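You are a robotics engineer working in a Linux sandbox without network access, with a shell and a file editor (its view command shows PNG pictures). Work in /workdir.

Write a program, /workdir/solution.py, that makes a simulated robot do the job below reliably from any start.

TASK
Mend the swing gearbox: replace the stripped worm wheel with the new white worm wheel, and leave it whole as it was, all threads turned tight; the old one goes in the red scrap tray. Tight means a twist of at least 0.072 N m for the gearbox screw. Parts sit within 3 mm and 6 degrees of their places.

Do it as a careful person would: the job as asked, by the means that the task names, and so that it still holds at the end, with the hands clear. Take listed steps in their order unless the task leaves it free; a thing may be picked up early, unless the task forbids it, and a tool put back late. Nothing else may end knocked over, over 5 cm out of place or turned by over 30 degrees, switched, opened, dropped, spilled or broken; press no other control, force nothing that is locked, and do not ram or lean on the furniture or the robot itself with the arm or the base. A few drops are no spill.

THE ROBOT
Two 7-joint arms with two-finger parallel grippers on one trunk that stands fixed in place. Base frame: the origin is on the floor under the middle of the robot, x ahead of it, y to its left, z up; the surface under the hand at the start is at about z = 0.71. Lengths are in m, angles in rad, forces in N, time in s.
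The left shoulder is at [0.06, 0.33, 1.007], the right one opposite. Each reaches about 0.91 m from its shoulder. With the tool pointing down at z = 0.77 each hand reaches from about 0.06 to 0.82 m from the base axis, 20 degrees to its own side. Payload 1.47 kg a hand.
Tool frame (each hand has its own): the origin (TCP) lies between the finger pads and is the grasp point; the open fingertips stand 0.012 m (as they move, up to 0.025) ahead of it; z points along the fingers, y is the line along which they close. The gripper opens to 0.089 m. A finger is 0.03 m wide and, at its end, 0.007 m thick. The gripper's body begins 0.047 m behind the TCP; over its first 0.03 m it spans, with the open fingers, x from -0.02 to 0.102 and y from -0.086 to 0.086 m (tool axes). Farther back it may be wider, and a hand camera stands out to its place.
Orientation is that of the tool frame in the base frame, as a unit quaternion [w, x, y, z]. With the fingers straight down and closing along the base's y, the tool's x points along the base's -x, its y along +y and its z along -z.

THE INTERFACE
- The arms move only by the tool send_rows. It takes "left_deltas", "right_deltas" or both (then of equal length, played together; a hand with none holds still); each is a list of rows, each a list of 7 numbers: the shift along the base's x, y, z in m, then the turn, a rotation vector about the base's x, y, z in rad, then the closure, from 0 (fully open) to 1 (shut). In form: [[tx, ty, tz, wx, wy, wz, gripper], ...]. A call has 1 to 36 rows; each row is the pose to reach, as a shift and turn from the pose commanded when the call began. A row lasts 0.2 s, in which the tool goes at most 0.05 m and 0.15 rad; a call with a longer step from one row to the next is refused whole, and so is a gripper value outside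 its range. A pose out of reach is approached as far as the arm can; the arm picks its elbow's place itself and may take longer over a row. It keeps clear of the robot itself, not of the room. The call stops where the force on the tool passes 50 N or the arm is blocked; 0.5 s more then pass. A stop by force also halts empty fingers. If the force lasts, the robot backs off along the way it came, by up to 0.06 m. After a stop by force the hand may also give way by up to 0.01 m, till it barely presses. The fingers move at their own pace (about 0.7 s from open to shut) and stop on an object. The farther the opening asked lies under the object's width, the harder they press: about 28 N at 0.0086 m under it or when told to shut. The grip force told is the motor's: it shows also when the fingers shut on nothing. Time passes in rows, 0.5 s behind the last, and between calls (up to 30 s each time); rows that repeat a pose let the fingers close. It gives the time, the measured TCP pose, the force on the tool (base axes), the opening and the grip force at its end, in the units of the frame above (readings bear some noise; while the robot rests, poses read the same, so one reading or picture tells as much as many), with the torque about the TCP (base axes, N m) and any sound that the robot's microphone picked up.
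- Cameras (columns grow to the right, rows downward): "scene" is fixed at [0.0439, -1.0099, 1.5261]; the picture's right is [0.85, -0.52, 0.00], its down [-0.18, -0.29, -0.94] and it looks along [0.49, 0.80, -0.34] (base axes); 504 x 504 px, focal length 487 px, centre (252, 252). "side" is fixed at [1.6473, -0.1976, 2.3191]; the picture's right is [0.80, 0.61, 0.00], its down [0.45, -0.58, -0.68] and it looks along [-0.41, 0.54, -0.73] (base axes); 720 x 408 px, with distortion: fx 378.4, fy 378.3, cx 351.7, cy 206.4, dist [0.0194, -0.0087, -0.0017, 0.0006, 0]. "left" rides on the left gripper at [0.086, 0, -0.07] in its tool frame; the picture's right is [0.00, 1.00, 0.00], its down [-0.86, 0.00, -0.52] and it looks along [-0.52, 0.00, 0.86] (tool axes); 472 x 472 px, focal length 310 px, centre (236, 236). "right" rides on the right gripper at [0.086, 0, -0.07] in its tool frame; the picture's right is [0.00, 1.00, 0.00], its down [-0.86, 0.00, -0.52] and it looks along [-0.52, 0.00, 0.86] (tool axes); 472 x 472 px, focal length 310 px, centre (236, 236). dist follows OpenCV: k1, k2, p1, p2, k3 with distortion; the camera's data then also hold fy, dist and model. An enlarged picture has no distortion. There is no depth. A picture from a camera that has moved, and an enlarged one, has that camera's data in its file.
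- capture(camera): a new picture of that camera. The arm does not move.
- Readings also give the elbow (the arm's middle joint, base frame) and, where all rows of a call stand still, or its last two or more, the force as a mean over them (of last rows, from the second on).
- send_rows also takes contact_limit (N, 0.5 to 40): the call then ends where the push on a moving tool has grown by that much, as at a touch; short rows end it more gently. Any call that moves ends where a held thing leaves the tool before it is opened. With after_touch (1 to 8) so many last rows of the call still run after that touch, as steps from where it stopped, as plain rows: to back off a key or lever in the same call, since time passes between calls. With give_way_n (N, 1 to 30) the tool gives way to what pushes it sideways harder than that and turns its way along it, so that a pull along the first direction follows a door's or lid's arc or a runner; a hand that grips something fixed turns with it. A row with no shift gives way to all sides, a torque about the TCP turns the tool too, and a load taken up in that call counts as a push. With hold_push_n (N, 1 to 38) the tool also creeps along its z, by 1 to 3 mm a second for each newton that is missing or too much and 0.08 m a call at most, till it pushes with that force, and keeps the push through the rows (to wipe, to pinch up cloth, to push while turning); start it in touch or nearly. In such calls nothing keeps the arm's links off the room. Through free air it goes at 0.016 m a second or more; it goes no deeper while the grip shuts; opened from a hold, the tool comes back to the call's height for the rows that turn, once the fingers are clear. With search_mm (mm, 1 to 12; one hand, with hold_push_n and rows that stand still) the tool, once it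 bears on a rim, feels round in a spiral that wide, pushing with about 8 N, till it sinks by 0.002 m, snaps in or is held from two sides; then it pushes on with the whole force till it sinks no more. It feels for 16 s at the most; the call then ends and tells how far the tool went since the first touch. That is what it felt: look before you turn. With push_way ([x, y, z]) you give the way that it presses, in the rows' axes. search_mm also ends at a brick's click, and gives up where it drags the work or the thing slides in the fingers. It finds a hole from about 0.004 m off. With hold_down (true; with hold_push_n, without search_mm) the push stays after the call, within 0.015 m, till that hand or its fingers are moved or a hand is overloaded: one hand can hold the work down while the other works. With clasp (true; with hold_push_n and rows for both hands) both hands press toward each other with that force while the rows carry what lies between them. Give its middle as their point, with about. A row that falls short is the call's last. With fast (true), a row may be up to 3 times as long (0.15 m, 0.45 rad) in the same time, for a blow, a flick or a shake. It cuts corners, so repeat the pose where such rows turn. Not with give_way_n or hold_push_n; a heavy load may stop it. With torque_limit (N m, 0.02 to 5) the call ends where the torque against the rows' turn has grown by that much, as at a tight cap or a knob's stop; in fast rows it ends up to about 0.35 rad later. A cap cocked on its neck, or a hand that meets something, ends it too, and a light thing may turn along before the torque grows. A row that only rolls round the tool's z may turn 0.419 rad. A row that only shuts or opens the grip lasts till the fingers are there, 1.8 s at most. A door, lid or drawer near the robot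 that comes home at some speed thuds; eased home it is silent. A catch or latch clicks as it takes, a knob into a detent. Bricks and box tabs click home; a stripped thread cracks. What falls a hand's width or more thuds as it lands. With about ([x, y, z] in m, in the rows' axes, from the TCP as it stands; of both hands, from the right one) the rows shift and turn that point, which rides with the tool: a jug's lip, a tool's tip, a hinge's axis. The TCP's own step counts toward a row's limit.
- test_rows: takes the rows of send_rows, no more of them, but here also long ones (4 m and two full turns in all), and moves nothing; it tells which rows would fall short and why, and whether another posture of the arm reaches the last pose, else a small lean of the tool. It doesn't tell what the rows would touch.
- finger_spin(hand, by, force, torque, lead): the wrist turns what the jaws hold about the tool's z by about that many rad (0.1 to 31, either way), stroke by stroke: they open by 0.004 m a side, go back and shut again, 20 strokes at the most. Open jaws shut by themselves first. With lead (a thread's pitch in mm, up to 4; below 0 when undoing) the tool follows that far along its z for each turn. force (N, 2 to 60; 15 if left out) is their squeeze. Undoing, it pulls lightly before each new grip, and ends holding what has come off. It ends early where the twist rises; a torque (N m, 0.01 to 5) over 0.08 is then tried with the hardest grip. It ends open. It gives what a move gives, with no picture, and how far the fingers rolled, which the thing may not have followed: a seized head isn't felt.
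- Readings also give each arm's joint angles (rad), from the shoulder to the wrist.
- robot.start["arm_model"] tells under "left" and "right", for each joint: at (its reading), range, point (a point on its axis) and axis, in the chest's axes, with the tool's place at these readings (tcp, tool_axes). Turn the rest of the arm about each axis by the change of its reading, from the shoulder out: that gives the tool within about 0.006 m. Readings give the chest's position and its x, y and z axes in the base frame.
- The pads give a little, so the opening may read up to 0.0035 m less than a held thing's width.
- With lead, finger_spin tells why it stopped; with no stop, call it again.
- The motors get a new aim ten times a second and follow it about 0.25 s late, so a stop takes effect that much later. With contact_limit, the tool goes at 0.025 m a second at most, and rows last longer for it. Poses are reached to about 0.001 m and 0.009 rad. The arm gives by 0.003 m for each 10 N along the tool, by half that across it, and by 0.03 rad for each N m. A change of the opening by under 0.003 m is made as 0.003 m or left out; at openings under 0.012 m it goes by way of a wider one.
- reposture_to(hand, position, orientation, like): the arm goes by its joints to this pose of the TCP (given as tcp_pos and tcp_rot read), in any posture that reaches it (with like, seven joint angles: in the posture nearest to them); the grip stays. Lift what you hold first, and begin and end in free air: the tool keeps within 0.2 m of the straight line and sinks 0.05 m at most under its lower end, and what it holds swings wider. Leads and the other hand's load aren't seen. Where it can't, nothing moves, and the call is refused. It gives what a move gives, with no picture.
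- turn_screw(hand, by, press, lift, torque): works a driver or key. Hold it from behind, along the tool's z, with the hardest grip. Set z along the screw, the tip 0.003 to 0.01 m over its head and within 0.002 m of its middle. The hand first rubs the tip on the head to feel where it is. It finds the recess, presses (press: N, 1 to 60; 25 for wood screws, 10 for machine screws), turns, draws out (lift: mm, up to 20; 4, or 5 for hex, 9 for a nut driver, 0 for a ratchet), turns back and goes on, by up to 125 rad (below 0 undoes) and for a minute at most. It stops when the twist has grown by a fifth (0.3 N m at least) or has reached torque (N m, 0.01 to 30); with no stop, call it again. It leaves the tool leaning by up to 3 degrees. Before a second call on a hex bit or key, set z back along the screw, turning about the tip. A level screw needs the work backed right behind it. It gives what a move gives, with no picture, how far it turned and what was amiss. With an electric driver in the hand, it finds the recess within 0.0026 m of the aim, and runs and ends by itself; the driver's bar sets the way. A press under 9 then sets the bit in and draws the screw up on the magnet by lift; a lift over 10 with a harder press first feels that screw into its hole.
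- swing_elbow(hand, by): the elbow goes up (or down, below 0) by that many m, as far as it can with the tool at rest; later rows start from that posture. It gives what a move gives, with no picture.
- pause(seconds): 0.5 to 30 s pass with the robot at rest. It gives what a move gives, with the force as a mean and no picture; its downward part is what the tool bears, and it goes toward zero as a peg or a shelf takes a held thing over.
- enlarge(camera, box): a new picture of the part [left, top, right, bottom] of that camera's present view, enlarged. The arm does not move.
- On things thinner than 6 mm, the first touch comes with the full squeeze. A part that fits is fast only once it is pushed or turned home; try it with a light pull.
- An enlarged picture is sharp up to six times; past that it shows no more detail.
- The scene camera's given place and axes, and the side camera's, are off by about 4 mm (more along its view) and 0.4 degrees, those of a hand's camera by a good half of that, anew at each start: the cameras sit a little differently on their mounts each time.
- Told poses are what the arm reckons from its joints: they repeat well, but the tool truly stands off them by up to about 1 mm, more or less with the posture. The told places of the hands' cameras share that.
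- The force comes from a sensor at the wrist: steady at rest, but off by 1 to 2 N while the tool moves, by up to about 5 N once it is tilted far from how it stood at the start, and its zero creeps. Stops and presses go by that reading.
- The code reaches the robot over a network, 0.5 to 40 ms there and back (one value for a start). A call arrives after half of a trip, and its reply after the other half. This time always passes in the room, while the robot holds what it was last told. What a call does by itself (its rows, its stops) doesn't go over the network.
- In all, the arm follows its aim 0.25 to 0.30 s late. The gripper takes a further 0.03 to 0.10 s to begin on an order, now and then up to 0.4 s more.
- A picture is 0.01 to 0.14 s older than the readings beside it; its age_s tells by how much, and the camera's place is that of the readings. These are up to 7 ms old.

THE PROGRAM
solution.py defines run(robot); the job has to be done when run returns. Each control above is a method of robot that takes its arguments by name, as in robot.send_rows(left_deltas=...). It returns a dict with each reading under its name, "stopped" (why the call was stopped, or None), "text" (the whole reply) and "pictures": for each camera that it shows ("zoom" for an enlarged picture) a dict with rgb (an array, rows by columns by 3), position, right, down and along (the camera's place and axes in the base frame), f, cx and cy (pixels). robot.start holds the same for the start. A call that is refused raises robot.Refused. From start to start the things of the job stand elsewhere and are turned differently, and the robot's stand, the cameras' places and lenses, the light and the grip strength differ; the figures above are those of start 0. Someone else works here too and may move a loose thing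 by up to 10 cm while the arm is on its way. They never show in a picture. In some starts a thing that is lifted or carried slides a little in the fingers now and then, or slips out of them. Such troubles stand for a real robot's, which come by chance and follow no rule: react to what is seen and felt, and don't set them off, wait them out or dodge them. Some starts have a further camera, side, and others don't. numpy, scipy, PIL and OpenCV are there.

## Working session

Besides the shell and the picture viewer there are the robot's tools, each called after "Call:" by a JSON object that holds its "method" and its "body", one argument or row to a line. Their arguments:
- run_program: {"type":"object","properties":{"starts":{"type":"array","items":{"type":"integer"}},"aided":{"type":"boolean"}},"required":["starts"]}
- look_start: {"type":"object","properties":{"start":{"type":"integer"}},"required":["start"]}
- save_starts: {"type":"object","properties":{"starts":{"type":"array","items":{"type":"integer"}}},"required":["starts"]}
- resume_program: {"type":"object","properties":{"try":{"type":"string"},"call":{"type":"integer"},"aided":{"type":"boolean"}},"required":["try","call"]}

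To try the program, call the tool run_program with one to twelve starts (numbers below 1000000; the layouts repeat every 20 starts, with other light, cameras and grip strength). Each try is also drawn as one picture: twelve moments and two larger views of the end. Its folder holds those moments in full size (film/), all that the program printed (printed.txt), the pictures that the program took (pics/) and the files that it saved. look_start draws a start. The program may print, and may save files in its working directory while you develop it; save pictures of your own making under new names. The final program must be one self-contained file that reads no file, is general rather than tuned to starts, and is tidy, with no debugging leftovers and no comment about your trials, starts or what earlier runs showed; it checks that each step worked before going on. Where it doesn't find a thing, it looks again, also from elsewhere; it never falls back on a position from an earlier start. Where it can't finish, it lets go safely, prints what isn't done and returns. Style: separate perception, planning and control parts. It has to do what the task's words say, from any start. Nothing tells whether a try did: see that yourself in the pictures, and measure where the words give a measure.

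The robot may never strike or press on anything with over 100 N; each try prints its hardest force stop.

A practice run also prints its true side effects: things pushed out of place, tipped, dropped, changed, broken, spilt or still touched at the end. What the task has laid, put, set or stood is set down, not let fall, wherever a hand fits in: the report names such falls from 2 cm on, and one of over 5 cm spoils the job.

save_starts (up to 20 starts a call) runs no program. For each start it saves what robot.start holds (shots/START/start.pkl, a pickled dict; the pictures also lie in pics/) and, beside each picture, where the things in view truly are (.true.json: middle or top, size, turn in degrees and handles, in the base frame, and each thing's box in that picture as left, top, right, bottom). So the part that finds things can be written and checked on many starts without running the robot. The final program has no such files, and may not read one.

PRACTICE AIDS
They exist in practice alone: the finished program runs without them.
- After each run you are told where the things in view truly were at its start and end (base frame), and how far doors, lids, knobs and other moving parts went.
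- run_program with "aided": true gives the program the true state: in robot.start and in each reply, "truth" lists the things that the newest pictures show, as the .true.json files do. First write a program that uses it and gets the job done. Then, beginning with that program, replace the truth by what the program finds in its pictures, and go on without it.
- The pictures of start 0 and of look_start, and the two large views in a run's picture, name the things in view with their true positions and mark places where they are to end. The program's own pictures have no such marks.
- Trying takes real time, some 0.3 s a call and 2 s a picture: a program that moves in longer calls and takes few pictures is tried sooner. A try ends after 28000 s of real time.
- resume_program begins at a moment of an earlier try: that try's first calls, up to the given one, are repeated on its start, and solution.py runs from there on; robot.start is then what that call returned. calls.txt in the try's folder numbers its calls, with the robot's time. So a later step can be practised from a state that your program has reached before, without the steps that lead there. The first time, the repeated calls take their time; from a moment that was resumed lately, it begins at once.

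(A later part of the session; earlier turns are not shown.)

```bash
cd /workdir && wc -l src/*.py && cat src/a_head.py && cat src/d_control.py
```

```text
   200 src/a_head.py
   372 src/b_sight.py
   259 src/c_plan.py
   236 src/d_control.py
  1093 src/e_job.py
   118 src/z_dev.py
  2278 total
"""Mend the swing gearbox of a pedestal fan: swap its stripped worm wheel for the new one.

The right hand takes the gearbox apart and builds it up again. The left hand holds the motor
down while the knob is pulled, brings the old wheel to the tray, and holds the screwdriver while
the right hand changes its grip on it.
"""
from contextlib import suppress
from dataclasses import dataclass
from functools import partial

import cv2
import numpy as np
from scipy.optimize import least_squares
from scipy.spatial.transform import Rotation

# ---------------------------------------------------------------------------------------------
# Geometry
# ---------------------------------------------------------------------------------------------

UP = np.array([0.0, 0.0, 1.0])


class Unfinished(Exception):
    """A step of the job could not be done."""


class Slipped(Unfinished):
    """What the hand was to hold is not, or no longer, between its fingers."""


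class Missing(Unfinished):
    """A thing is not where it was looked for."""


class OutOfReach(Unfinished):
    """The arm, in the posture that it has, does not get to a pose."""


def wrap(angle):
    return (angle + np.pi) % (2 * np.pi) - np.pi


def unit(angle):
    return np.array([np.cos(angle), np.sin(angle)])


def bearing(vector):
    return float(np.arctan2(vector[1], vector[0]))


def length(vector):
    return float(np.linalg.norm(vector))


def at(xy, z):
    return np.array([xy[0], xy[1], z])


def turn(rotation_vector):
    return Rotation.from_rotvec(rotation_vector).as_matrix()


def tool_axes(heading, lean=(0, 0, 0)):
    """Axes of a tool that points down, camera side toward heading, and is then turned by lean."""
    c, s = unit(heading)
    return turn(lean) @ np.array([[c, s, 0], [s, -c, 0], [0, 0, -1.0]])


def lean_towards(direction, angle):
    """The lean that brings the wrist toward a compass direction."""
    return angle * at(unit(direction + np.pi / 2), 0)


# ---------------------------------------------------------------------------------------------
# The shapes of the hand and of the work (m)
# ---------------------------------------------------------------------------------------------

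FULL_GAP = 0.089
FINGERTIP = 0.0248
FINGER_WIDTH = 0.03
HAND_BOXES = np.array([[[-0.015, -0.02, -0.01], [0.015, 0.02, FINGERTIP]],
                       [[-0.015, -0.04, -0.047], [0.015, 0.04, -0.01]],
                       [[-0.02, -0.086, -0.077], [0.102, 0.086, -0.047]],
                       [[-0.045, -0.086, -0.3], [0.102, 0.086, -0.077]]])
CAMERA_PLACE = np.array([0.086, 0.0, -0.07])
CAMERA_AXES = np.array([[0, 1, 0], [-0.856, 0, -0.517], [-0.517, 0, 0.856]])
SHOULDERS = {"left": np.array([0.06, 0.33]), "right": np.array([0.06, -0.33])}

TABLE = 0.71
BOARD_TOP = TABLE + 0.008
TRAY_FLOOR = TABLE + 0.004
HOUSING_TOP = TABLE + 0.063
SPINDLE_TOP = TABLE + 0.113
PLATE = 0.0037
PLATE_TOP = HOUSING_TOP + PLATE
PLATE_EDGE = 0.038
HEAD = 0.0036
HEAD_TOP = PLATE_TOP + HEAD
PITCH = 0.0007
THREAD = 0.005
RACK_TOP = BOARD_TOP + 0.007
SCREW_LAYOUT = np.array([[0.030, 0.031], [-0.030, 0.031], [-0.030, -0.031]])
MOTOR_CORNERS = np.array([[0.027, 0.022], [0.027, -0.022]])
RACK_LAYOUT = np.array([[-0.032, 0], [0, 0], [0.032, 0]])
DRIVER_AXIS = TABLE + 0.0235
DRIVER_SLOPE = np.radians(3.4)
HANDLE_WIDTH = 0.0335
NECK_WIDTH = 0.0274
SHAFT_RADIUS = 0.003
DRIVER_REACH = 0.176

WHOLE, FAR, NEAR = 0, 1, -1
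EITHER, BRIGHT, DARK = 0, 1, -1


@dataclass(frozen=True)
class Rim:
    """A circular edge: how far under the top it lies, which half shows, how its inside looks."""
    radius: float
    drop: float = 0.0
    arc: int = WHOLE
    shade: int = EITHER


@dataclass(frozen=True)
class Shape:
    """A turned part's outline as (height, radius) steps, and the tilts at which it can lie.

    Heights count from the middle of its widest stretch, which is where a fallen part is gripped.
    """
    outline: tuple
    tilts: tuple

    @property
    def width(self):
        return 2 * max(radius for _, radius in self.outline)

    @property
    def thickness(self):
        return 2 * max(height for height, radius in self.outline if 2 * radius == self.width)

    def extent(self, angle):
        """How far the part reaches from its middle in a direction that makes an angle with its foot end."""
        return max(radius * np.sin(angle) - height * np.cos(angle) for height, radius in self.outline)


def shape(outline_mm, tilts_degrees):
    return Shape(tuple((height / 1000, radius / 1000) for height, radius in outline_mm),
                 tuple(np.radians(tilts_degrees)))


@dataclass(frozen=True)
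class Part:
    """A part of the gearbox: its size, how deep the fingers take it, and where its foot sits."""
    name: str
    height: float
    width: float
    depth: float
    seat: float
    colour: str
    rims: tuple
    shape: Shape = None
    slack: float = 0.016

    @property
    def hang(self):
        """How far the foot hangs under the grasp point."""
        return FINGERTIP + self.height - self.depth

    @property
    def open_gap(self):
        return self.width + self.slack

    @property
    def clear(self):
        """The height of the grasp point at which the foot passes well over the spindle."""
        return SPINDLE_TOP + 0.018 + self.hang


WHEEL_RIMS = (Rim(0.0074), Rim(0.003, shade=DARK))
WHEEL_SHAPE = shape([(-9.5, 7.3), (-5, 7.3), (-5, 14), (5, 14), (5, 7.4), (26.5, 7.4)], [0, 33, 108, 180])
KNOB = Part("knob", 0.026, 0.0216, 0.019, TABLE + 0.100, "white",
            (Rim(0.009, shade=BRIGHT), Rim(0.0109, 0.0023, shade=BRIGHT)),
            shape([(-19, 7.6), (-7, 7.6), (-4.7, 10.9), (4.7, 10.9), (7, 9)], [0, 78, 90, 180]))
COVER = Part("cover", 0.031, 0.0268, 0.017, HOUSING_TOP, "grey",
             (Rim(0.0135), Rim(0.0029, shade=DARK)))
COLLAR = Part("collar", 0.010, 0.0187, 0.0088, TABLE + 0.080, "yellow",
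              (Rim(0.0095), Rim(0.003, 0.0003)),
              shape([(-5, 9.5), (5, 9.5)], [0, 90]))
OLD_WHEEL = Part("stripped wheel", 0.036, 0.0145, 0.015, TABLE + 0.044, "yellow", WHEEL_RIMS, WHEEL_SHAPE)
NEW_WHEEL = Part("white wheel", 0.036, 0.0145, 0.015, TABLE + 0.044, "white", WHEEL_RIMS, WHEEL_SHAPE)
SCREW = Part("screw", 0.015, 0.0087, 0.006, HEAD_TOP + THREAD - 0.015, "grey",
             (Rim(0.0036, shade=BRIGHT), Rim(0.0027, shade=DARK),
              Rim(0.0045, 0.001, FAR, BRIGHT), Rim(0.0045, HEAD, NEAR)),
             shape([(-12.4, 1.9), (-11.6, 2.5), (-1.5, 2.5), (-1.5, 4.5), (1.5, 4.5), (2.6, 3.6)], [77, 180]),
             slack=0.0065)
THREADED_HOLE = (Rim(0.0024, shade=DARK),)
PLAIN_HOLE = (Rim(0.0028, shade=DARK),)
COVERED_HOLE = (Rim(0.0028),)


# ---------------------------------------------------------------------------------------------
# Control
# ---------------------------------------------------------------------------------------------

class Arm:
    """One arm with its gripper and camera.

    The pose that it is meant to have is a place (aim), a heading, a lean and the fingers' gap.
    Rows count from the pose that the robot holds as commanded; origin is the reckoning of that.
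    level is how much too high the robot tells the hand's places, and hang is how far the foot of
    what the hand holds lies under the grasp point.
    """

    def __init__(self, robot, side):
        self.robot, self.side = robot, side
        self.camera = Camera(robot.start["pictures"][side])
        self.level = self.hang = self.heading = 0.0
        self.read(robot.start)
        self.gap = min(self.opening + 0.0005, FULL_GAP)
        self.unloaded = self.force
        self.sync()

    def read(self, reply):
        self.reply = reply
        w, x, y, z = reply[self.side + "_tcp_rot"]
        self.place = reply[self.side + "_tcp_pos"] - self.level * UP
        self.axes = Rotation.from_quat([x, y, z, w]).as_matrix()
        self.force = np.array(reply.get(self.side + "_mean force", reply[self.side + "_ft_force"]))
        self.twist = reply[self.side + "_torque"][2]
        self.opening = reply[self.side + "_opening"]
        self.roll = reply[self.side + "_joint angles"][6]

    def measured(self):
        """The place, heading and lean as read; the wrist's roll tells which way round it stands."""
        pivot = np.cross(-UP, self.axes[:, 2])
        lean = pivot / max(length(pivot), 1e-9) * np.arctan2(length(pivot), -self.axes[2, 2])
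        near = self.heading
        if length(lean) < 0.3:
            near = azimuth(self.side, self.place) + (self.roll if self.side == "left" else -self.roll)
        return self.place, near + wrap(bearing((turn(-lean) @ self.axes)[:, 0]) - near), lean

    def sync(self):
        self.aim, self.heading, self.lean = self.origin = self.measured()

    def pose(self, place=None, heading=None, lean=None, gap=None):
        """A pose that is like the present one wherever nothing else is given."""
        return (self.aim if place is None else np.array(place, float),
                self.heading if heading is None else heading,
                self.lean if lean is None else np.array(lean, float),
                self.gap if gap is None else gap)

    def interpolate(self, route, step):
        """Cut a route into poses that lie one row apart."""
        last, poses = self.origin, []
        for place, heading, lean, gap in route:
            shift, roll, tilt = length(place - last[0]), abs(heading - last[1]), length(lean - last[2])
            only_rolls = shift < 0.003 and tilt < 0.01 and length(lean) < 0.01
            count = int(np.ceil(max(1, shift / step, (tilt + roll) / (0.41 if only_rolls else 0.14))))
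            for k in range(1, count + 1):
                poses.append((*(a + (b - a) * k / count for a, b in zip(last, (place, heading, lean))), gap))
            last = (place, heading, lean)
        return poses

    def rows(self, poses):
        """Poses as the robot takes them, with each turn continuing the one before."""
        start, spin, rows = tool_axes(*self.origin[1:]), np.zeros(3), []
        for place, heading, lean, gap in poses:
            short = Rotation.from_matrix(tool_axes(heading, lean) @ start.T).as_rotvec()
            long = short * (1 - 2 * np.pi / max(length(short), 1e-9))
            spin = short if length(short - spin) < length(long - spin) else long
            closure = np.clip(1 - gap / FULL_GAP, 0, 1)
            rows.append([float(value) for value in (*(place - self.origin[0]), *spin, closure)])
        return {self.side + "_deltas": rows}

    def can_follow(self, route):
        return "short" not in self.robot.test_rows(**self.rows(route))["text"]

    def follow(self, route, step=0.04, steady=False, **options):
        """Go along a route; returns why the robot stopped early, if it did.

        Unless steady is set, the hand's readings in free air correct the reckoning.
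        """
        poses = self.interpolate(route, step)
        for first in range(0, len(poses), 36):
            batch = poses[first:first + 36]
            self.read(self.robot.send_rows(**self.rows(batch), **options))
            self.aim, self.heading, self.lean, self.gap = batch[-1]
            stopped = self.reply["stopped"]
            if stopped:
                self.sync()
                if "left the tool" in stopped:
                    raise Slipped(f"what the {self.side} hand held has slipped from it")
                if not options:
                    raise Unfinished(f"the {self.side} arm {stopped}")
                return stopped
            if "out of reach" in self.reply["text"]:
                self.sync()
                if length(self.aim - batch[-1][0]) > 0.004:
                    raise OutOfReach(f"the {self.side} arm does not reach {batch[-1][0].round(3)}")
            else:
                loaded = steady or length(self.force) > 3.5
                trust = 0 if loaded else 0.3 if length(self.place - self.aim) < 0.002 else 1
                self.origin = tuple(a + trust * (b - a) for a, b in zip(batch[-1], self.measured()))
        return None

    def move(self, place=None, heading=None, lean=None, gap=None, dwell=0, step=0.04, **options):
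        return self.follow([self.pose(place, heading, lean, gap)] * (1 + dwell), step, **options)

    def rise(self, z, step=0.04):
        self.move(at(self.aim, max(z, self.aim[2])), step=step)

    def stay(self, count, **options):
        """Send rows that stand still."""
        self.read(self.robot.send_rows(**self.rows([(*self.origin, self.gap)] * count), **options))
        if self.reply["stopped"] or options:
            self.sync()

    def grip(self, gap):
        self.gap = gap
        self.stay(3)

    def touch(self, goal, force, slow=0.011):
        """Go straight toward a goal, the last stretch slowly, till the hand is pushed back.

        Tells whether it was.
        """
        start, heading, lean, _ = self.pose()
        distance = max(length(goal - start), 1e-6)
        way = (goal - start) / distance
        route = [self.pose(goal - short * way) for short in np.arange(0, min(slow, distance), 0.0015)[::-1]]
        stopped = self.follow(route, contact_limit=force)
        if stopped and "on the row's line" in stopped:
            self.origin = (start + way * ((self.place - start) @ way), heading, lean)
            self.aim, self.heading, self.lean = self.origin
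        return bool(stopped)

    def feel_down(self, z, force, play, borne=True, rings=2):
        """Lower what the hand holds to a height at which it is borne, or which it only passes.

        Where it catches more than play above, the hand tries a little to one side after the other.
        Tells whether it got there.
        """
        caught, places = np.inf, []
        while True:
            self.touch(at(self.aim, z - 0.004 * borne), force, slow=np.inf)
            if self.place[2] < z + play:
                return self.place[2] > z - 0.003
            if self.place[2] < caught - 0.0015:
                caught, places = self.place[2], surroundings(self.aim[:2], 0.00095, rings)[1:]
            if not places:
                return False
            free = self.aim[2] + 0.0015
            self.follow([self.pose(at(self.aim, free)), *[self.pose(at(places.pop(0), free))] * 2], steady=True)

    def bear(self, way, force):
        """Shift in small steps till the hand bears on something with a force."""
        for _ in range(5):
            if (self.unloaded - self.force) @ way < force:
                self.move(self.aim + 0.0004 * way, steady=True)

    def feel_top(self, top, heading):
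        """Bring the shut fingers down on a thing's top; returns how much higher it is felt."""
        self.travel(top + (FINGERTIP + 0.012) * UP, heading, gap=0)
        if not self.touch(top + (FINGERTIP - 0.008) * UP, 2, slow=0.016):
            raise Missing("the fingers did not meet what they felt for")
        return self.place[2] - FINGERTIP - top[2]

    def press(self, force, sound):
        """Press down step by step, giving way sideways, till a sound comes or the push is that hard."""
        for _ in range(45):
            if sound in self.reply["text"] or -self.pull > force:
                break
            self.move(self.aim + at(0.0001 * self.force, -0.001), steady=True)
        self.move(self.place + 0.004 * UP, step=0.004, steady=True)

    def draw_up(self, distance, force, step):
        """Pull upward step by step; tells whether the hand rose that far before it took that force."""
        start = self.place[2]
        for _ in range(30):
            if self.place[2] > start + distance or self.pull > force:
                break
            self.move(self.aim + step * UP, steady=True)
        return self.place[2] > start + distance

    @property
    def pull(self):
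        """How hard the hand is drawn down, as against its last stop in free air."""
        return self.unloaded[2] - self.force[2]

    def travel(self, place, heading, height=CRUISE, gap=None):
        """Go up to a height, across, and down to a pose with the fingers pointing down; gently if laden."""
        upright, step = np.zeros(3), 0.02 if self.laden else 0.04
        start, over = at(self.aim, max(height, self.aim[2])), at(place, max(height, place[2]))
        route = [self.pose(start, lean=upright)]
        meanwhile = 0.14 * length(over - start) / step
        partway = heading - np.clip(heading - self.heading, -meanwhile, meanwhile)
        if abs(partway - self.heading) > 0.3:
            route.append(self.pose(start, partway, upright, gap))
        route += [self.pose(over, heading, upright, gap), self.pose(place, heading, upright, gap)]
        self.follow(route, step)
        self.unloaded = self.force

    def rest(self):
        """Go out of the way and take up the plain posture, with the wrist in the middle of its range."""
        place = RESTS[self.side]
        heading = azimuth(self.side, place)
        with suppress(OutOfReach):
            self.rise(CRUISE)
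            self.move(place, np.clip(self.heading, heading - 1.5, heading + 1.5), np.zeros(3))
        x, y, z, w = Rotation.from_matrix(tool_axes(heading)).as_quat()
        plain = [-heading if self.side == "left" else heading, 0, 0, 2, 0, 1.3, 0]
        self.read(self.robot.reposture_to(hand=self.side, position=place.tolist(),
                                          orientation=[w, x, y, z], like=plain))
        self.sync()

    @property
    def laden(self):
        return self.gap == 0 and self.opening > 0.003

    def holds(self, width, play=0.0025):
        return self.laden and abs(self.opening - width) < play

    def turn_screw(self, **options):
        self.read(self.robot.turn_screw(hand=self.side, **options))
        self.sync()
        return self.reply["stopped"] or ""

    def look(self, point=None, radius=None):
        """A view from the hand's camera, enlarged around a point if one is given."""
        if point is None:
            picture = self.robot.capture(camera=self.side)["pictures"][self.side]
        else:
            box = self.camera.box_around((point - self.place) @ self.axes, radius)
            picture = self.robot.enlarge(camera=self.side, box=box)["pictures"]["zoom"]
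        return self.camera.view({**picture, "position": picture["position"] - self.level * UP})
```

```bash
cd /workdir && sed -n 1,560p src/e_job.py
```

```text
# ---------------------------------------------------------------------------------------------
# Keeping track of the things on the bench
# ---------------------------------------------------------------------------------------------

@dataclass
class Standing:
    """A loose part: its top, the heading to grip it with, and whether its height is made sure of.

    A part that has been handled counts as fallen until it is seen to stand upright.
    """
    top: np.ndarray
    heading: float
    gauged: bool = False
    fallen: bool = True


class Scout:
    """Takes the hands' cameras round the bench and keeps what they have shown.

    A part that is not among the loose ones sits on the spindle. lifts tells for each screw in the
    gearbox how far it stands over its seat; racked names the screws that stand in the rack; a screw
    is among the loose parts only when it has gone astray. cradle is how the screwdriver lies in its
    place on the board, and driver is how it was last seen.
    """

    def __init__(self, left, right):
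        self.left, self.right = left, right
        self.gearbox = self.cradle = self.driver = self.bench = None
        self.lifts = {0: 0.0, 1: 0.0, 2: 0.0}
        self.racked = set()
        self.loose = {}
        self.spots = {}
        self.blocked = []

    def search(self, arm, name, near, recognise):
        """Look around a place from one lookout after the other till recognise(view) finds a thing."""
        for place, heading in lookouts(arm.side, near[:2]):
            arm.travel(place, heading)
            found = recognise(arm.look())
            if found is not None:
                return found
        raise Missing(f"the {name} is not to be seen")

    def search_gearbox(self, near):
        def recognise(view):
            for top, _ in find_part(view, KNOB, at(near, KNOB.seat + KNOB.height), 0.3, count=4):
                close = self.right.look(at(top, HEAD_TOP), 0.075)
                top, score = find_part(close, KNOB, top, 0.008)[0]
                if score > 0.6 and find_pattern(close, SCREW_LAYOUT, self.marks(), top[:2], 0.006).count >= 2:
                    return top[:2]
            return None

        centre = self.search(self.right, "gearbox", near, recognise)
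        for side in (1.2, 0.5, -0.5, -1.2):
            seen = self.sight_gearbox(centre, None, 0.012, azimuth("right", centre) + side)[1]
            if seen.count == 3:
                return seen
        raise Missing("the gearbox's three screws are not to be seen")

    def search_part(self, arm, part, near):
        def recognise(view):
            seen = [find_part(arm.look(top, 0.04), part, top, 0.008)[0]
                    for top, _ in find_part(view, part, near, 0.22, count=3)
                    if all(length(top[:2] - other[:2]) > 0.02 for other in self.others(part))]
            top, score = max(seen, key=lambda sighting: sighting[1], default=(None, 0))
            return top if score > 0.8 else None

        return self.search(arm, part.name, near, recognise)

    def search_fallen(self, arm, part, near):
        """Search the bench for a part that may lie any way, passing over the things that are known."""
        rack = laid_out(RACK_LAYOUT, rack_place(self.cradle), self.cradle.direction)
        known = [*self.others(part), *(at(rack[screw], RACK_TOP) for screw in self.racked),
                 *(at(hole, HEAD_TOP) for hole in self.gearbox.holes),
                 *(at(self.driver.butt + along * unit(self.driver.direction), DRIVER_AXIS)
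                   for along in np.arange(0.01, 0.2, 0.01))]

        def is_new(view, place):
            apart = min(length(view.ground(view.pixel(top), place[2]) - place[:2]) for top in known)
            return apart > 0.01 and place[0] < easel(self.cradle) - 0.02

        def recognise(view):
            places = [place for place in find_oddments(view, part, near, 0.28, count=30) if is_new(view, place)]
            leads = [self.make_out([arm.look(place, 0.035)], part, place) for place in places[:8]]
            leads = sorted(filter(None, leads), key=lambda lead: -lead.score)[:3]
            return next(filter(None, (self.examine(arm, part, lead.middle) for lead in leads)), None)

        return self.search(arm, part.name, near, recognise)

    def examine(self, arm, part, near):
        """Look from close by how a part lies around a place; None if it is not there.

        Only the right camera is calibrated well enough for its views from two sides to be joined.
        """
        near, views = at(near, TABLE + part.shape.width / 2), []
        for heading in azimuth(arm.side, near) + np.array([-1.0, 1.2] if arm is self.right else [-1.0]):
            arm.travel(inspection_place(arm.side, near[:2], heading, near[2] + 0.03), heading, gap=0)
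            views.append(arm.look(near, 0.04))
        return self.make_out(views, part, near)

    def make_out(self, views, part, near):
        lying = find_lying(views, part, near, 0.016, floors_at(near[:2], self.gearbox, self.cradle))
        return lying if lying.score > 0.7 else None

    def obstacles(self, part):
        return obstacles(self.gearbox, self.cradle, self.others(part))

    def others(self, part):
        """The tops of the loose parts but one."""
        return [standing.top for other, standing in self.loose.items() if other is not part]

    def lose(self, part, near):
        """Note that a part lies somewhere around a place."""
        self.loose[part] = Standing(at(near, TABLE + part.height), np.pi)

    def search_driver(self, near):
        return self.search(self.right, "screwdriver", near, lambda view: find_driver(view, near, 0.3))

    def search_tray(self, near):
        return self.search(self.left, "tray", near, lambda view: find_tray(view, near, 0.3))

    def survey(self):
        """Find what the job needs, calibrate the right camera, and choose where to put parts down."""
        arm = self.right
        self.gearbox = self.search_gearbox(WORK_AREAS["right"])
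        heading = square_heading(self.gearbox, azimuth("right", self.gearbox.centre) + np.pi / 2)
        arm.level += arm.feel_top(at(self.gearbox.centre, KNOB.seat + KNOB.height), heading)
        arm.stay(1)
        arm.sync()
        if not arm.camera.calibrate([self.inspect(heading), self.inspect(heading - np.pi)]):
            raise Unfinished("two views of the gearbox do not agree")

        self.driver = self.search_driver(WORK_AREAS["right"])
        self.cradle = self.locate_driver()
        on_board = at(board_spot(self.cradle), BOARD_TOP + NEW_WHEEL.height)
        self.loose[NEW_WHEEL] = Standing(self.search_part(arm, NEW_WHEEL, on_board), np.pi, fallen=False)

        front = np.array([self.cradle.butt[0] - 0.1, self.gearbox.centre[1]])
        place = within_reach("right", front - [0.04, 0], LOOKOUT)
        arm.travel(place, nearest_heading("right", place, np.pi), gap=0)
        grid = Grid(front, 0.3, 0.003)
        self.bench = grid, clutter(arm.look(), grid)

        self.inspect()
        for part in (OLD_WHEEL, COVER, COLLAR, KNOB, NEW_WHEEL):
            self.choose_spot(part)

    def choose_spot(self, part):
        """Choose where on the bench a part is put down; the left hand has to reach the stripped wheel."""
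        def room(thing):
            return 0.055 if thing is COVER else 0.02

        taken = [(spot, room(other)) for other, spot in self.spots.items() if other is not part]
        taken += [(spot, 0.04) for spot in (*self.blocked, turning_place(self.cradle))]
        sides = ("left", "right") if part is OLD_WHEEL else ("right",)
        self.spots[part] = free_spot(*self.bench, self.gearbox, self.cradle, taken, room(part), sides)

    def marks(self):
        """What there is to see at each of the gearbox's three screw holes, and at what height."""
        hole = (THREADED_HOLE, HOUSING_TOP) if COVER in self.loose else (COVERED_HOLE, PLATE_TOP)
        return [(SCREW.rims, HEAD_TOP + self.lifts[screw]) if screw in self.lifts else hole for screw in range(3)]

    def sight(self, layout, marks, near, within, axis, heading):
        """Look straight down on a place for a pattern; returns view and pattern."""
        arm = self.right
        arm.travel(inspection_place("right", near[:2], heading, near[2]), heading)
        view = arm.look(near, within + 0.05)
        return view, find_pattern(view, layout, marks, near[:2], within, axis)

    def sight_gearbox(self, near, axis, within, heading):
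        return self.sight(SCREW_LAYOUT, self.marks(), at(near, PLATE_TOP), within, axis, heading)

    def inspect(self, heading=None):
        """Take the gearbox's place anew, looking round for it if it is gone; returns view and pattern."""
        known = self.gearbox
        heading = work_heading(known) if heading is None else heading
        view, seen = self.sight_gearbox(known.centre, known.axis, 0.012, heading)
        for guess in surroundings(known.centre, 0.08) if seen.count < 2 else ():
            seen = self.sight_gearbox(guess, known.axis, 0.05, heading)[1]
            if seen.count == 3:
                view, seen = self.sight_gearbox(seen.centre, seen.axis, 0.012, heading)
                break
        if seen.count < 2:
            raise Unfinished("the gearbox is not to be seen")
        self.gearbox = seen
        return view, seen

    def inspect_rack(self):
        """The screw rack as it is now, and the heading to work at it with."""
        marks = [(SCREW.rims, BOARD_TOP + SCREW.height) if screw in self.racked else (PLAIN_HOLE, RACK_TOP)
                 for screw in range(3)]
        near, axis = at(rack_place(self.cradle), RACK_TOP), self.cradle.direction
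        for aside, within in ((0, 0.014), (1, 0.014), (-1, 0.014), (0, 0.06)):
            heading = nearest_heading("right", near, axis + aside)
            seen = self.sight(RACK_LAYOUT, marks, near, within, axis, heading)[1]
            if seen.count == 3 or aside and seen.count == 2:
                return seen, heading
        raise Missing("the screw rack is not to be seen")

    def inspect_cover(self):
        """The loose cover's pose, by its three screw holes."""
        plate = self.loose[COVER].top + (PLATE - COVER.height) * UP
        for aside in (0, 1.2, -1.2):
            heading = nearest_heading("right", plate, self.loose[COVER].heading + aside)
            seen = self.sight(SCREW_LAYOUT, [(PLAIN_HOLE, plate[2])] * 3, plate, 0.005, None, heading)[1]
            if seen.count == 3:
                return seen
        raise Missing("the cover's screw holes are not to be seen")

    def hover(self, arm, part, top, aside=0.0):
        """Look at a part from above its top or from beside that; returns view, top and score."""
        heading = nearest_heading(arm.side, top, self.loose[part].heading)
        across = unit(heading + np.pi / 2)
        place = at(top[:2] - aside * across * np.sign(across @ unit(azimuth(arm.side, top))), top[2] + HOVER)
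        arm.travel(place, heading, CRUISE if length(top[:2] - arm.aim[:2]) > 0.07 else 0, part.open_gap)
        view = arm.look(top, 0.035)
        return (view, *find_part(view, part, top, 0.018)[0])

    def locate(self, arm, part):
        """Take the place of a loose part anew, and leave the hand hovering over it."""
        known = self.loose[part]
        for _ in range(5):
            view, top, score = self.hover(arm, part, known.top)
            if score > 0.8 and known.gauged and length(top - known.top) < 0.009:
                known.top = top
                return known
            if score > 0.8:
                side_view, side_top, score = self.hover(arm, part, top, aside=0.06)
                top = crossing([(view, top), (side_view, side_top)])
            known.gauged = score > 0.8 and -0.005 < top[2] - part.height - TABLE < 0.03
            known.top = top if known.gauged else self.search_part(arm, part, known.top)
        raise Missing(f"the {part.name} is not to be seen from close by")

    def locate_fallen(self, arm, part):
        """How a part lies; it is searched for if it is not where it was."""
        known = self.loose[part]
        lying = self.examine(arm, part, known.top) or self.search_fallen(arm, part, known.top)
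        known.top = lying.middle + (part.height - part.shape.extent(0)) * UP
        return lying

    def locate_driver(self):
        """Take the lying driver's place anew, and leave the right hand hovering over its handle."""
        for _ in range(4):
            known = self.driver
            reverse = is_reversed(known)
            place, heading = handle_pose(known, 0.022 + 0.06 * reverse, reverse)
            self.right.travel(within_reach("right", place, place[2] + 0.13), heading, gap=0.052)
            seen = find_driver(self.right.look(), known.butt, 0.15)
            self.driver = seen or self.search_driver(known.butt)
            if seen and length(seen.butt - known.butt) < 0.01:
                return seen
        raise Missing("the screwdriver is not to be seen from close by")


# ---------------------------------------------------------------------------------------------
# Handling the parts
# ---------------------------------------------------------------------------------------------

SNAP_WAY = 0.0015
ROUNDS = 7


class Gleaner:
    """Picks up a part that has fallen, whichever way it lies, and turns it over bit by bit.

    middle is where the middle of the part last seized is in the tool's axes.
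    """

    def __init__(self, scout):
        self.scout, self.right = scout, scout.right
        self.carried = self.middle = None
        self.misses = 0

    def next_pinch(self, arm, part, lying):
        """The best grip on a part, or the next best for each time that the fingers have missed."""
        choices = pinches(arm.side, part, lying, self.scout.obstacles(part))
        self.misses += 1
        return choices[(self.misses - 1) % len(choices)]

    def seize(self, arm, part, lying):
        """Grip a fallen part and lift it; returns the grip."""
        pinch = self.next_pinch(arm, part, lying)
        gap = pinch.width + (0.009 if part is SCREW else 0.013)
        arm.travel(pinch.place + 0.035 * UP, pinch.heading, gap=gap)
        if arm.touch(pinch.place, 2, slow=0.035):
            arm.move(arm.aim + 0.001 * UP, steady=True)
        if arm.place[2] < pinch.place[2] + 0.004:
            arm.grip(0)
        if not arm.holds(pinch.width, play=0.0025 + 0.2 * pinch.width * abs(np.sin(pinch.twist))):
            arm.grip(gap)
            raise Missing(f"the fingers do not get at the fallen {part.name}")
        self.carried, self.misses = (arm, part), 0
        self.middle = (lying.middle - arm.place) @ arm.axes * [1, pinch.twist != 0, 1]
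        arm.rise(arm.aim[2] + 0.03, step=0.01)
        return pinch

    def lean_heading(self, point, angle):
        """A heading at which the right hand, coming from its rest, can lean over a point with the seized part."""
        arm = self.right
        arm.rest()
        for heading in leaning_headings(point, self.middle, angle, self.scout.obstacles(self.carried[1])):
            if arm.can_follow([arm.pose(*leaning(point + rise * UP, self.middle, heading, share * angle))
                               for rise, share in ((0.16, 0), (0.04, 0), (0.04, 1), (0, 1), (0.06, 1), (0.06, 0))]):
                return heading
        raise Unfinished("there is no room to turn a fallen part over")

    def lean_over(self, point, heading, angle):
        """Bring the seized part's middle to a point, with the fingers raised by an angle."""
        arm = self.carried[0]
        arm.travel(leaning(point + 0.02 * UP, self.middle, heading, 0)[0], heading)
        arm.move(*leaning(point + 0.02 * UP, self.middle, heading, angle))
        arm.move(arm.aim - 0.02 * UP, dwell=2)
        arm.unloaded = arm.force

    def withdraw(self):
        """Open the fingers, draw them back along themselves, and bring them upright above the part."""
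        arm = self.carried[0]
        self.carried = None
        arm.grip(arm.opening + 0.009)
        arm.move(arm.aim - 0.035 * arm.axes[:, 2], step=0.01)
        arm.rise(arm.aim[2] + 0.05)
        arm.move(lean=np.zeros(3))
        arm.rest()

    def lay(self, xy, heading, angle=0.0):
        """Lower the seized part till it is borne, and let go of it."""
        arm, part = self.carried
        self.lean_over(at(xy, TABLE + 0.04), nearest_heading(arm.side, xy, heading), angle)
        if not arm.touch(arm.aim - 0.042 * UP, 2, slow=np.inf):
            raise Unfinished(f"the {part.name} is not borne where it was to lie")
        self.scout.lose(part, xy)
        self.withdraw()

    def turn_over(self, lying, pinch):
        """Lay the seized part down nearer to upright, or else so that the next grip can turn it."""
        xy, angle = turning_place(self.scout.cradle), min(lying.tilt, MOST_LEAN) * (pinch.twist == 0)
        self.lay(xy, self.lean_heading(at(xy, TABLE + 0.01), angle) + pinch.twist, angle)

    def stand_up(self, part):
        for _ in range(ROUNDS):
            lying = self.scout.locate_fallen(self.right, part)
            if lying.tilt == 0:
                standing = self.scout.loose[part]
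                standing.heading, standing.fallen = self.next_pinch(self.right, part, lying).heading, False
                return
            self.turn_over(lying, self.seize(self.right, part, lying))
        raise Unfinished(f"the {part.name} does not stand up")

    def park(self):
        """Lay the seized part, if there is one, on the bench."""
        if self.carried:
            (arm, part), scout = self.carried, self.scout
            if arm.laden:
                self.lay(scout.spots[OLD_WHEEL if part is SCREW else part], work_heading(scout.gearbox))
            else:
                scout.lose(part, arm.place)
                self.carried = None


class Fitter:
    """Takes parts off the spindle, stands them on the bench, and puts them on the spindle.

    fits tells for each part the hand's heading, from the gearbox's axis, with which it goes on.
    """

    def __init__(self, scout, gleaner):
        self.scout, self.left, self.right, self.gleaner = scout, scout.left, scout.right, gleaner
        self.fits = {}
        self.carried = None

    def grasp(self, arm, part, top, heading):
        """From above a part, go down around it and grip it."""
        grasp = top + (FINGERTIP - part.depth) * UP
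        arm.move(top + (FINGERTIP + 0.012) * UP, heading, np.zeros(3), part.open_gap)
        if arm.touch(grasp, 4) and arm.place[2] > grasp[2] + 0.003:
            raise Unfinished(f"the fingers met something beside the {part.name}")
        arm.grip(0)
        if not arm.holds(part.width):
            arm.grip(part.open_gap)
            raise Missing(f"the fingers did not find the {part.name}")
        arm.hang = arm.place[2] - top[2] + part.height

    def grasp_on_spindle(self, part, heading):
        arm, gearbox = self.right, self.scout.gearbox
        top = at(gearbox.centre, part.seat + part.height)
        arm.travel(at(top, SPINDLE_TOP + FINGERTIP + 0.035), heading, gap=part.open_gap)
        self.grasp(arm, part, top, heading)
        self.fits[part] = arm.measured()[1] - gearbox.axis

    def check_hold(self, part):
        """Make sure that a part is in the right hand and has not slid in it."""
        arm = self.right
        top = arm.place + (FINGERTIP - part.depth) * arm.axes[:, 2]
        seen, score = find_part(arm.look(top, 0.025), part, top, 0.008, by_colour=False)[0]
        if not arm.holds(part.width):
            raise Slipped(f"the {part.name} is not in the hand")
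        if score > 0.7 and length(seen - top) > 0.0025:
            raise Unfinished(f"the {part.name} has slid in the fingers")

    def pull_knob(self):
        """Pull the knob loose with the right hand while the left one holds the gearbox down."""
        left, right = self.left, self.right
        for hold in hold_downs(self.scout.gearbox):
            route = [left.pose(hold.backed_off(*distances), hold.heading, hold.lean, 0)
                     for distances in ((0.1, 0.17), (0.03, 0.03), (0, 0.01))]
            halfway = left.pose((left.aim + route[0][0]) / 2, (left.heading + hold.heading) / 2, hold.lean / 2, 0)
            if left.can_follow([halfway, *route, left.pose(hold.backed_off(0, -0.008), hold.heading, hold.lean)]):
                break
        else:
            raise Unfinished("the left hand cannot get to the gearbox to hold it down")
        self.grasp_on_spindle(KNOB, nearest_heading("right", hold.press, hold.side + np.pi))
        try:
            left.follow(route)
            if not left.touch(hold.backed_off(0, -0.01), 5):
                raise Unfinished("the left hand does not bear on the gearbox")
            left.stay(7, hold_push_n=24, push_way=[0, 0, -1], hold_down=True)
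            seated = right.aim
            if not right.draw_up(0.005, 36, 0.002):
                right.move(seated)
                raise Unfinished("the knob does not come off")
        except Unfinished:
            right.grip(KNOB.open_gap)
            raise
        finally:
            left.follow(route[::-1])
            left.rest()

    def lift_off(self, part):
        """Draw the part in the right hand up off the spindle; one that is held back is left on it."""
        arm, start = self.right, self.right.aim
        if arm.touch(start + 0.012 * UP, 15) or arm.pull > 2.5:
            arm.move(start, step=0.002)
            arm.grip(part.open_gap)
            raise Unfinished(f"the {part.name} does not come off")
        arm.rise(part.clear, step=0.012)
        if not arm.holds(part.width):
            raise Slipped(f"the {part.name} has slipped from the hand")
        self.scout.lose(part, arm.aim)
        self.carried = arm, part

    def take_off(self, part):
        self.scout.inspect()
        if part is KNOB:
            self.pull_knob()
        else:
            self.grasp_on_spindle(part, work_heading(self.scout.gearbox))
        self.lift_off(part)

    def pick_up(self, arm, part):
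        if self.scout.loose[part].fallen and part.shape:
            self.gleaner.stand_up(part)
        self.scout.loose[part].fallen = True
        standing = self.scout.locate(arm, part)
        if part is COVER:
            cover = self.scout.inspect_cover()
            standing.heading = cover_heading(self.scout.gearbox, cover)
            self.fits[part] = standing.heading - cover.axis
            self.scout.locate(arm, part)
        self.grasp(arm, part, standing.top, nearest_heading(arm.side, standing.top, standing.heading))
        if part in self.fits:
            self.fits[part] += wrap(arm.measured()[1] - standing.heading)
        self.carried, self.gleaner.misses = (arm, part), 0
        arm.rise(arm.aim[2] + 0.025, step=0.01)

    def fetch(self, arm, part):
        """Get a part into the hand; if it is not where it was thought, it is next sought elsewhere."""
        scout = self.scout
        if self.carried == (arm, part):
            return
        if part in scout.loose:
            self.pick_up(arm, part)
            return
        try:
            self.take_off(part)
        except Missing:
            scout.lose(part, scout.gearbox.centre)
            raise

    def set_down(self, xy, floor):
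        """Stand the carried part on the bench or in the tray, and see that it stands there."""
        arm, part = self.carried
        z = floor + part.hang
        arm.travel(at(xy, z + 0.045), nearest_heading(arm.side, xy, arm.heading), part.clear)
        if arm.touch(at(xy, z - 0.005), 3) and arm.place[2] > z + 0.012:
            self.scout.blocked.append(xy)
            self.scout.choose_spot(part)
            raise Unfinished(f"something is in the way of the {part.name}")
        standing = self.scout.loose[part] = Standing(at(xy, floor + part.height), arm.measured()[1])
        arm.grip(part.open_gap)
        self.carried = None
        arm.rise(standing.top[2] + HOVER)
        top, score = find_part(arm.look(standing.top, 0.035), part, standing.top, 0.014)[0]
        if score < 0.8:
            raise Unfinished(f"the {part.name} does not stand where it was put")
        standing.top, standing.gauged, standing.fallen = top, True, False

    def park(self):
        """Stand the carried part on its spot of the bench; one that slipped over the spindle is sought there."""
        if not self.carried:
            return
        (arm, part), scout = self.carried, self.scout
        if arm.holds(part.width):
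            self.set_down(scout.spots[part], TABLE)
            return
        self.carried = None
        if length(arm.place[:2] - scout.gearbox.centre) < 0.005:
            del scout.loose[part]
        else:
            scout.lose(part, arm.place)

    def square_cover(self):
        """Turn the cover, held just over the housing, till its edge is in line with the screw holes."""
        arm = self.right
        facing = square_heading(self.scout.gearbox, arm.heading)
        for _ in range(3):
            foot = arm.place - COVER.hang * UP
            seen = find_edge(arm.look(foot + at(PLATE_EDGE * unit(facing), 0), 0.03), foot, PLATE_EDGE, facing)
            if seen is None or abs(facing - seen) < 0.004:
                return
            arm.move(heading=arm.heading + facing - seen, dwell=2, steady=True)

    def put_on(self, part):
        """Bring the carried part to its seat on the spindle; the hand still holds it afterwards."""
        arm, scout = self.right, self.scout
        gearbox = scout.inspect()[1]
        heading = nearest_heading("right", gearbox.centre, gearbox.axis + self.fits[part]) if part in self.fits else None
        arm.move(at(gearbox.centre, part.clear), heading)
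        self.check_hold(part)
        arm.move(at(gearbox.centre, SPINDLE_TOP + 0.004 + part.hang), dwell=1)
        del scout.loose[part]
        self.carried = None
        seat = part.seat + arm.hang
        if part is COVER and arm.feel_down(seat + 0.008, 4, 0.002, borne=False):
            self.square_cover()
            arm.bear(at(-unit(gearbox.axis), 0), 1.5)
        if not arm.feel_down(seat + SNAP_WAY * (part is KNOB), 4, 0.0012 if part is COVER else 0.0025):
            self.lift_off(part)
            raise Unfinished(f"the {part.name} does not go down to its seat")

    def release(self, part):
        self.right.grip(part.open_gap)
        self.right.rise(CRUISE)

    def remove(self, part):
        self.fetch(self.right, part)
        self.park()

    def mount(self, part):
        self.fetch(self.right, part)
        self.put_on(part)
        self.release(part)

    def mount_cover(self):
        """Put the cover on; see that its holes lie over the threaded ones, and feel that it lies flat."""
        self.mount(COVER)
        housing = self.scout.gearbox
        heading = work_heading(housing)
        seen = self.scout.sight_gearbox(housing.centre, housing.axis, 0.005, heading)[1]
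        corner = at(min(laid_out(MOTOR_CORNERS, housing.centre, housing.axis), key=partial(stretch, "right")), PLATE_TOP)
```

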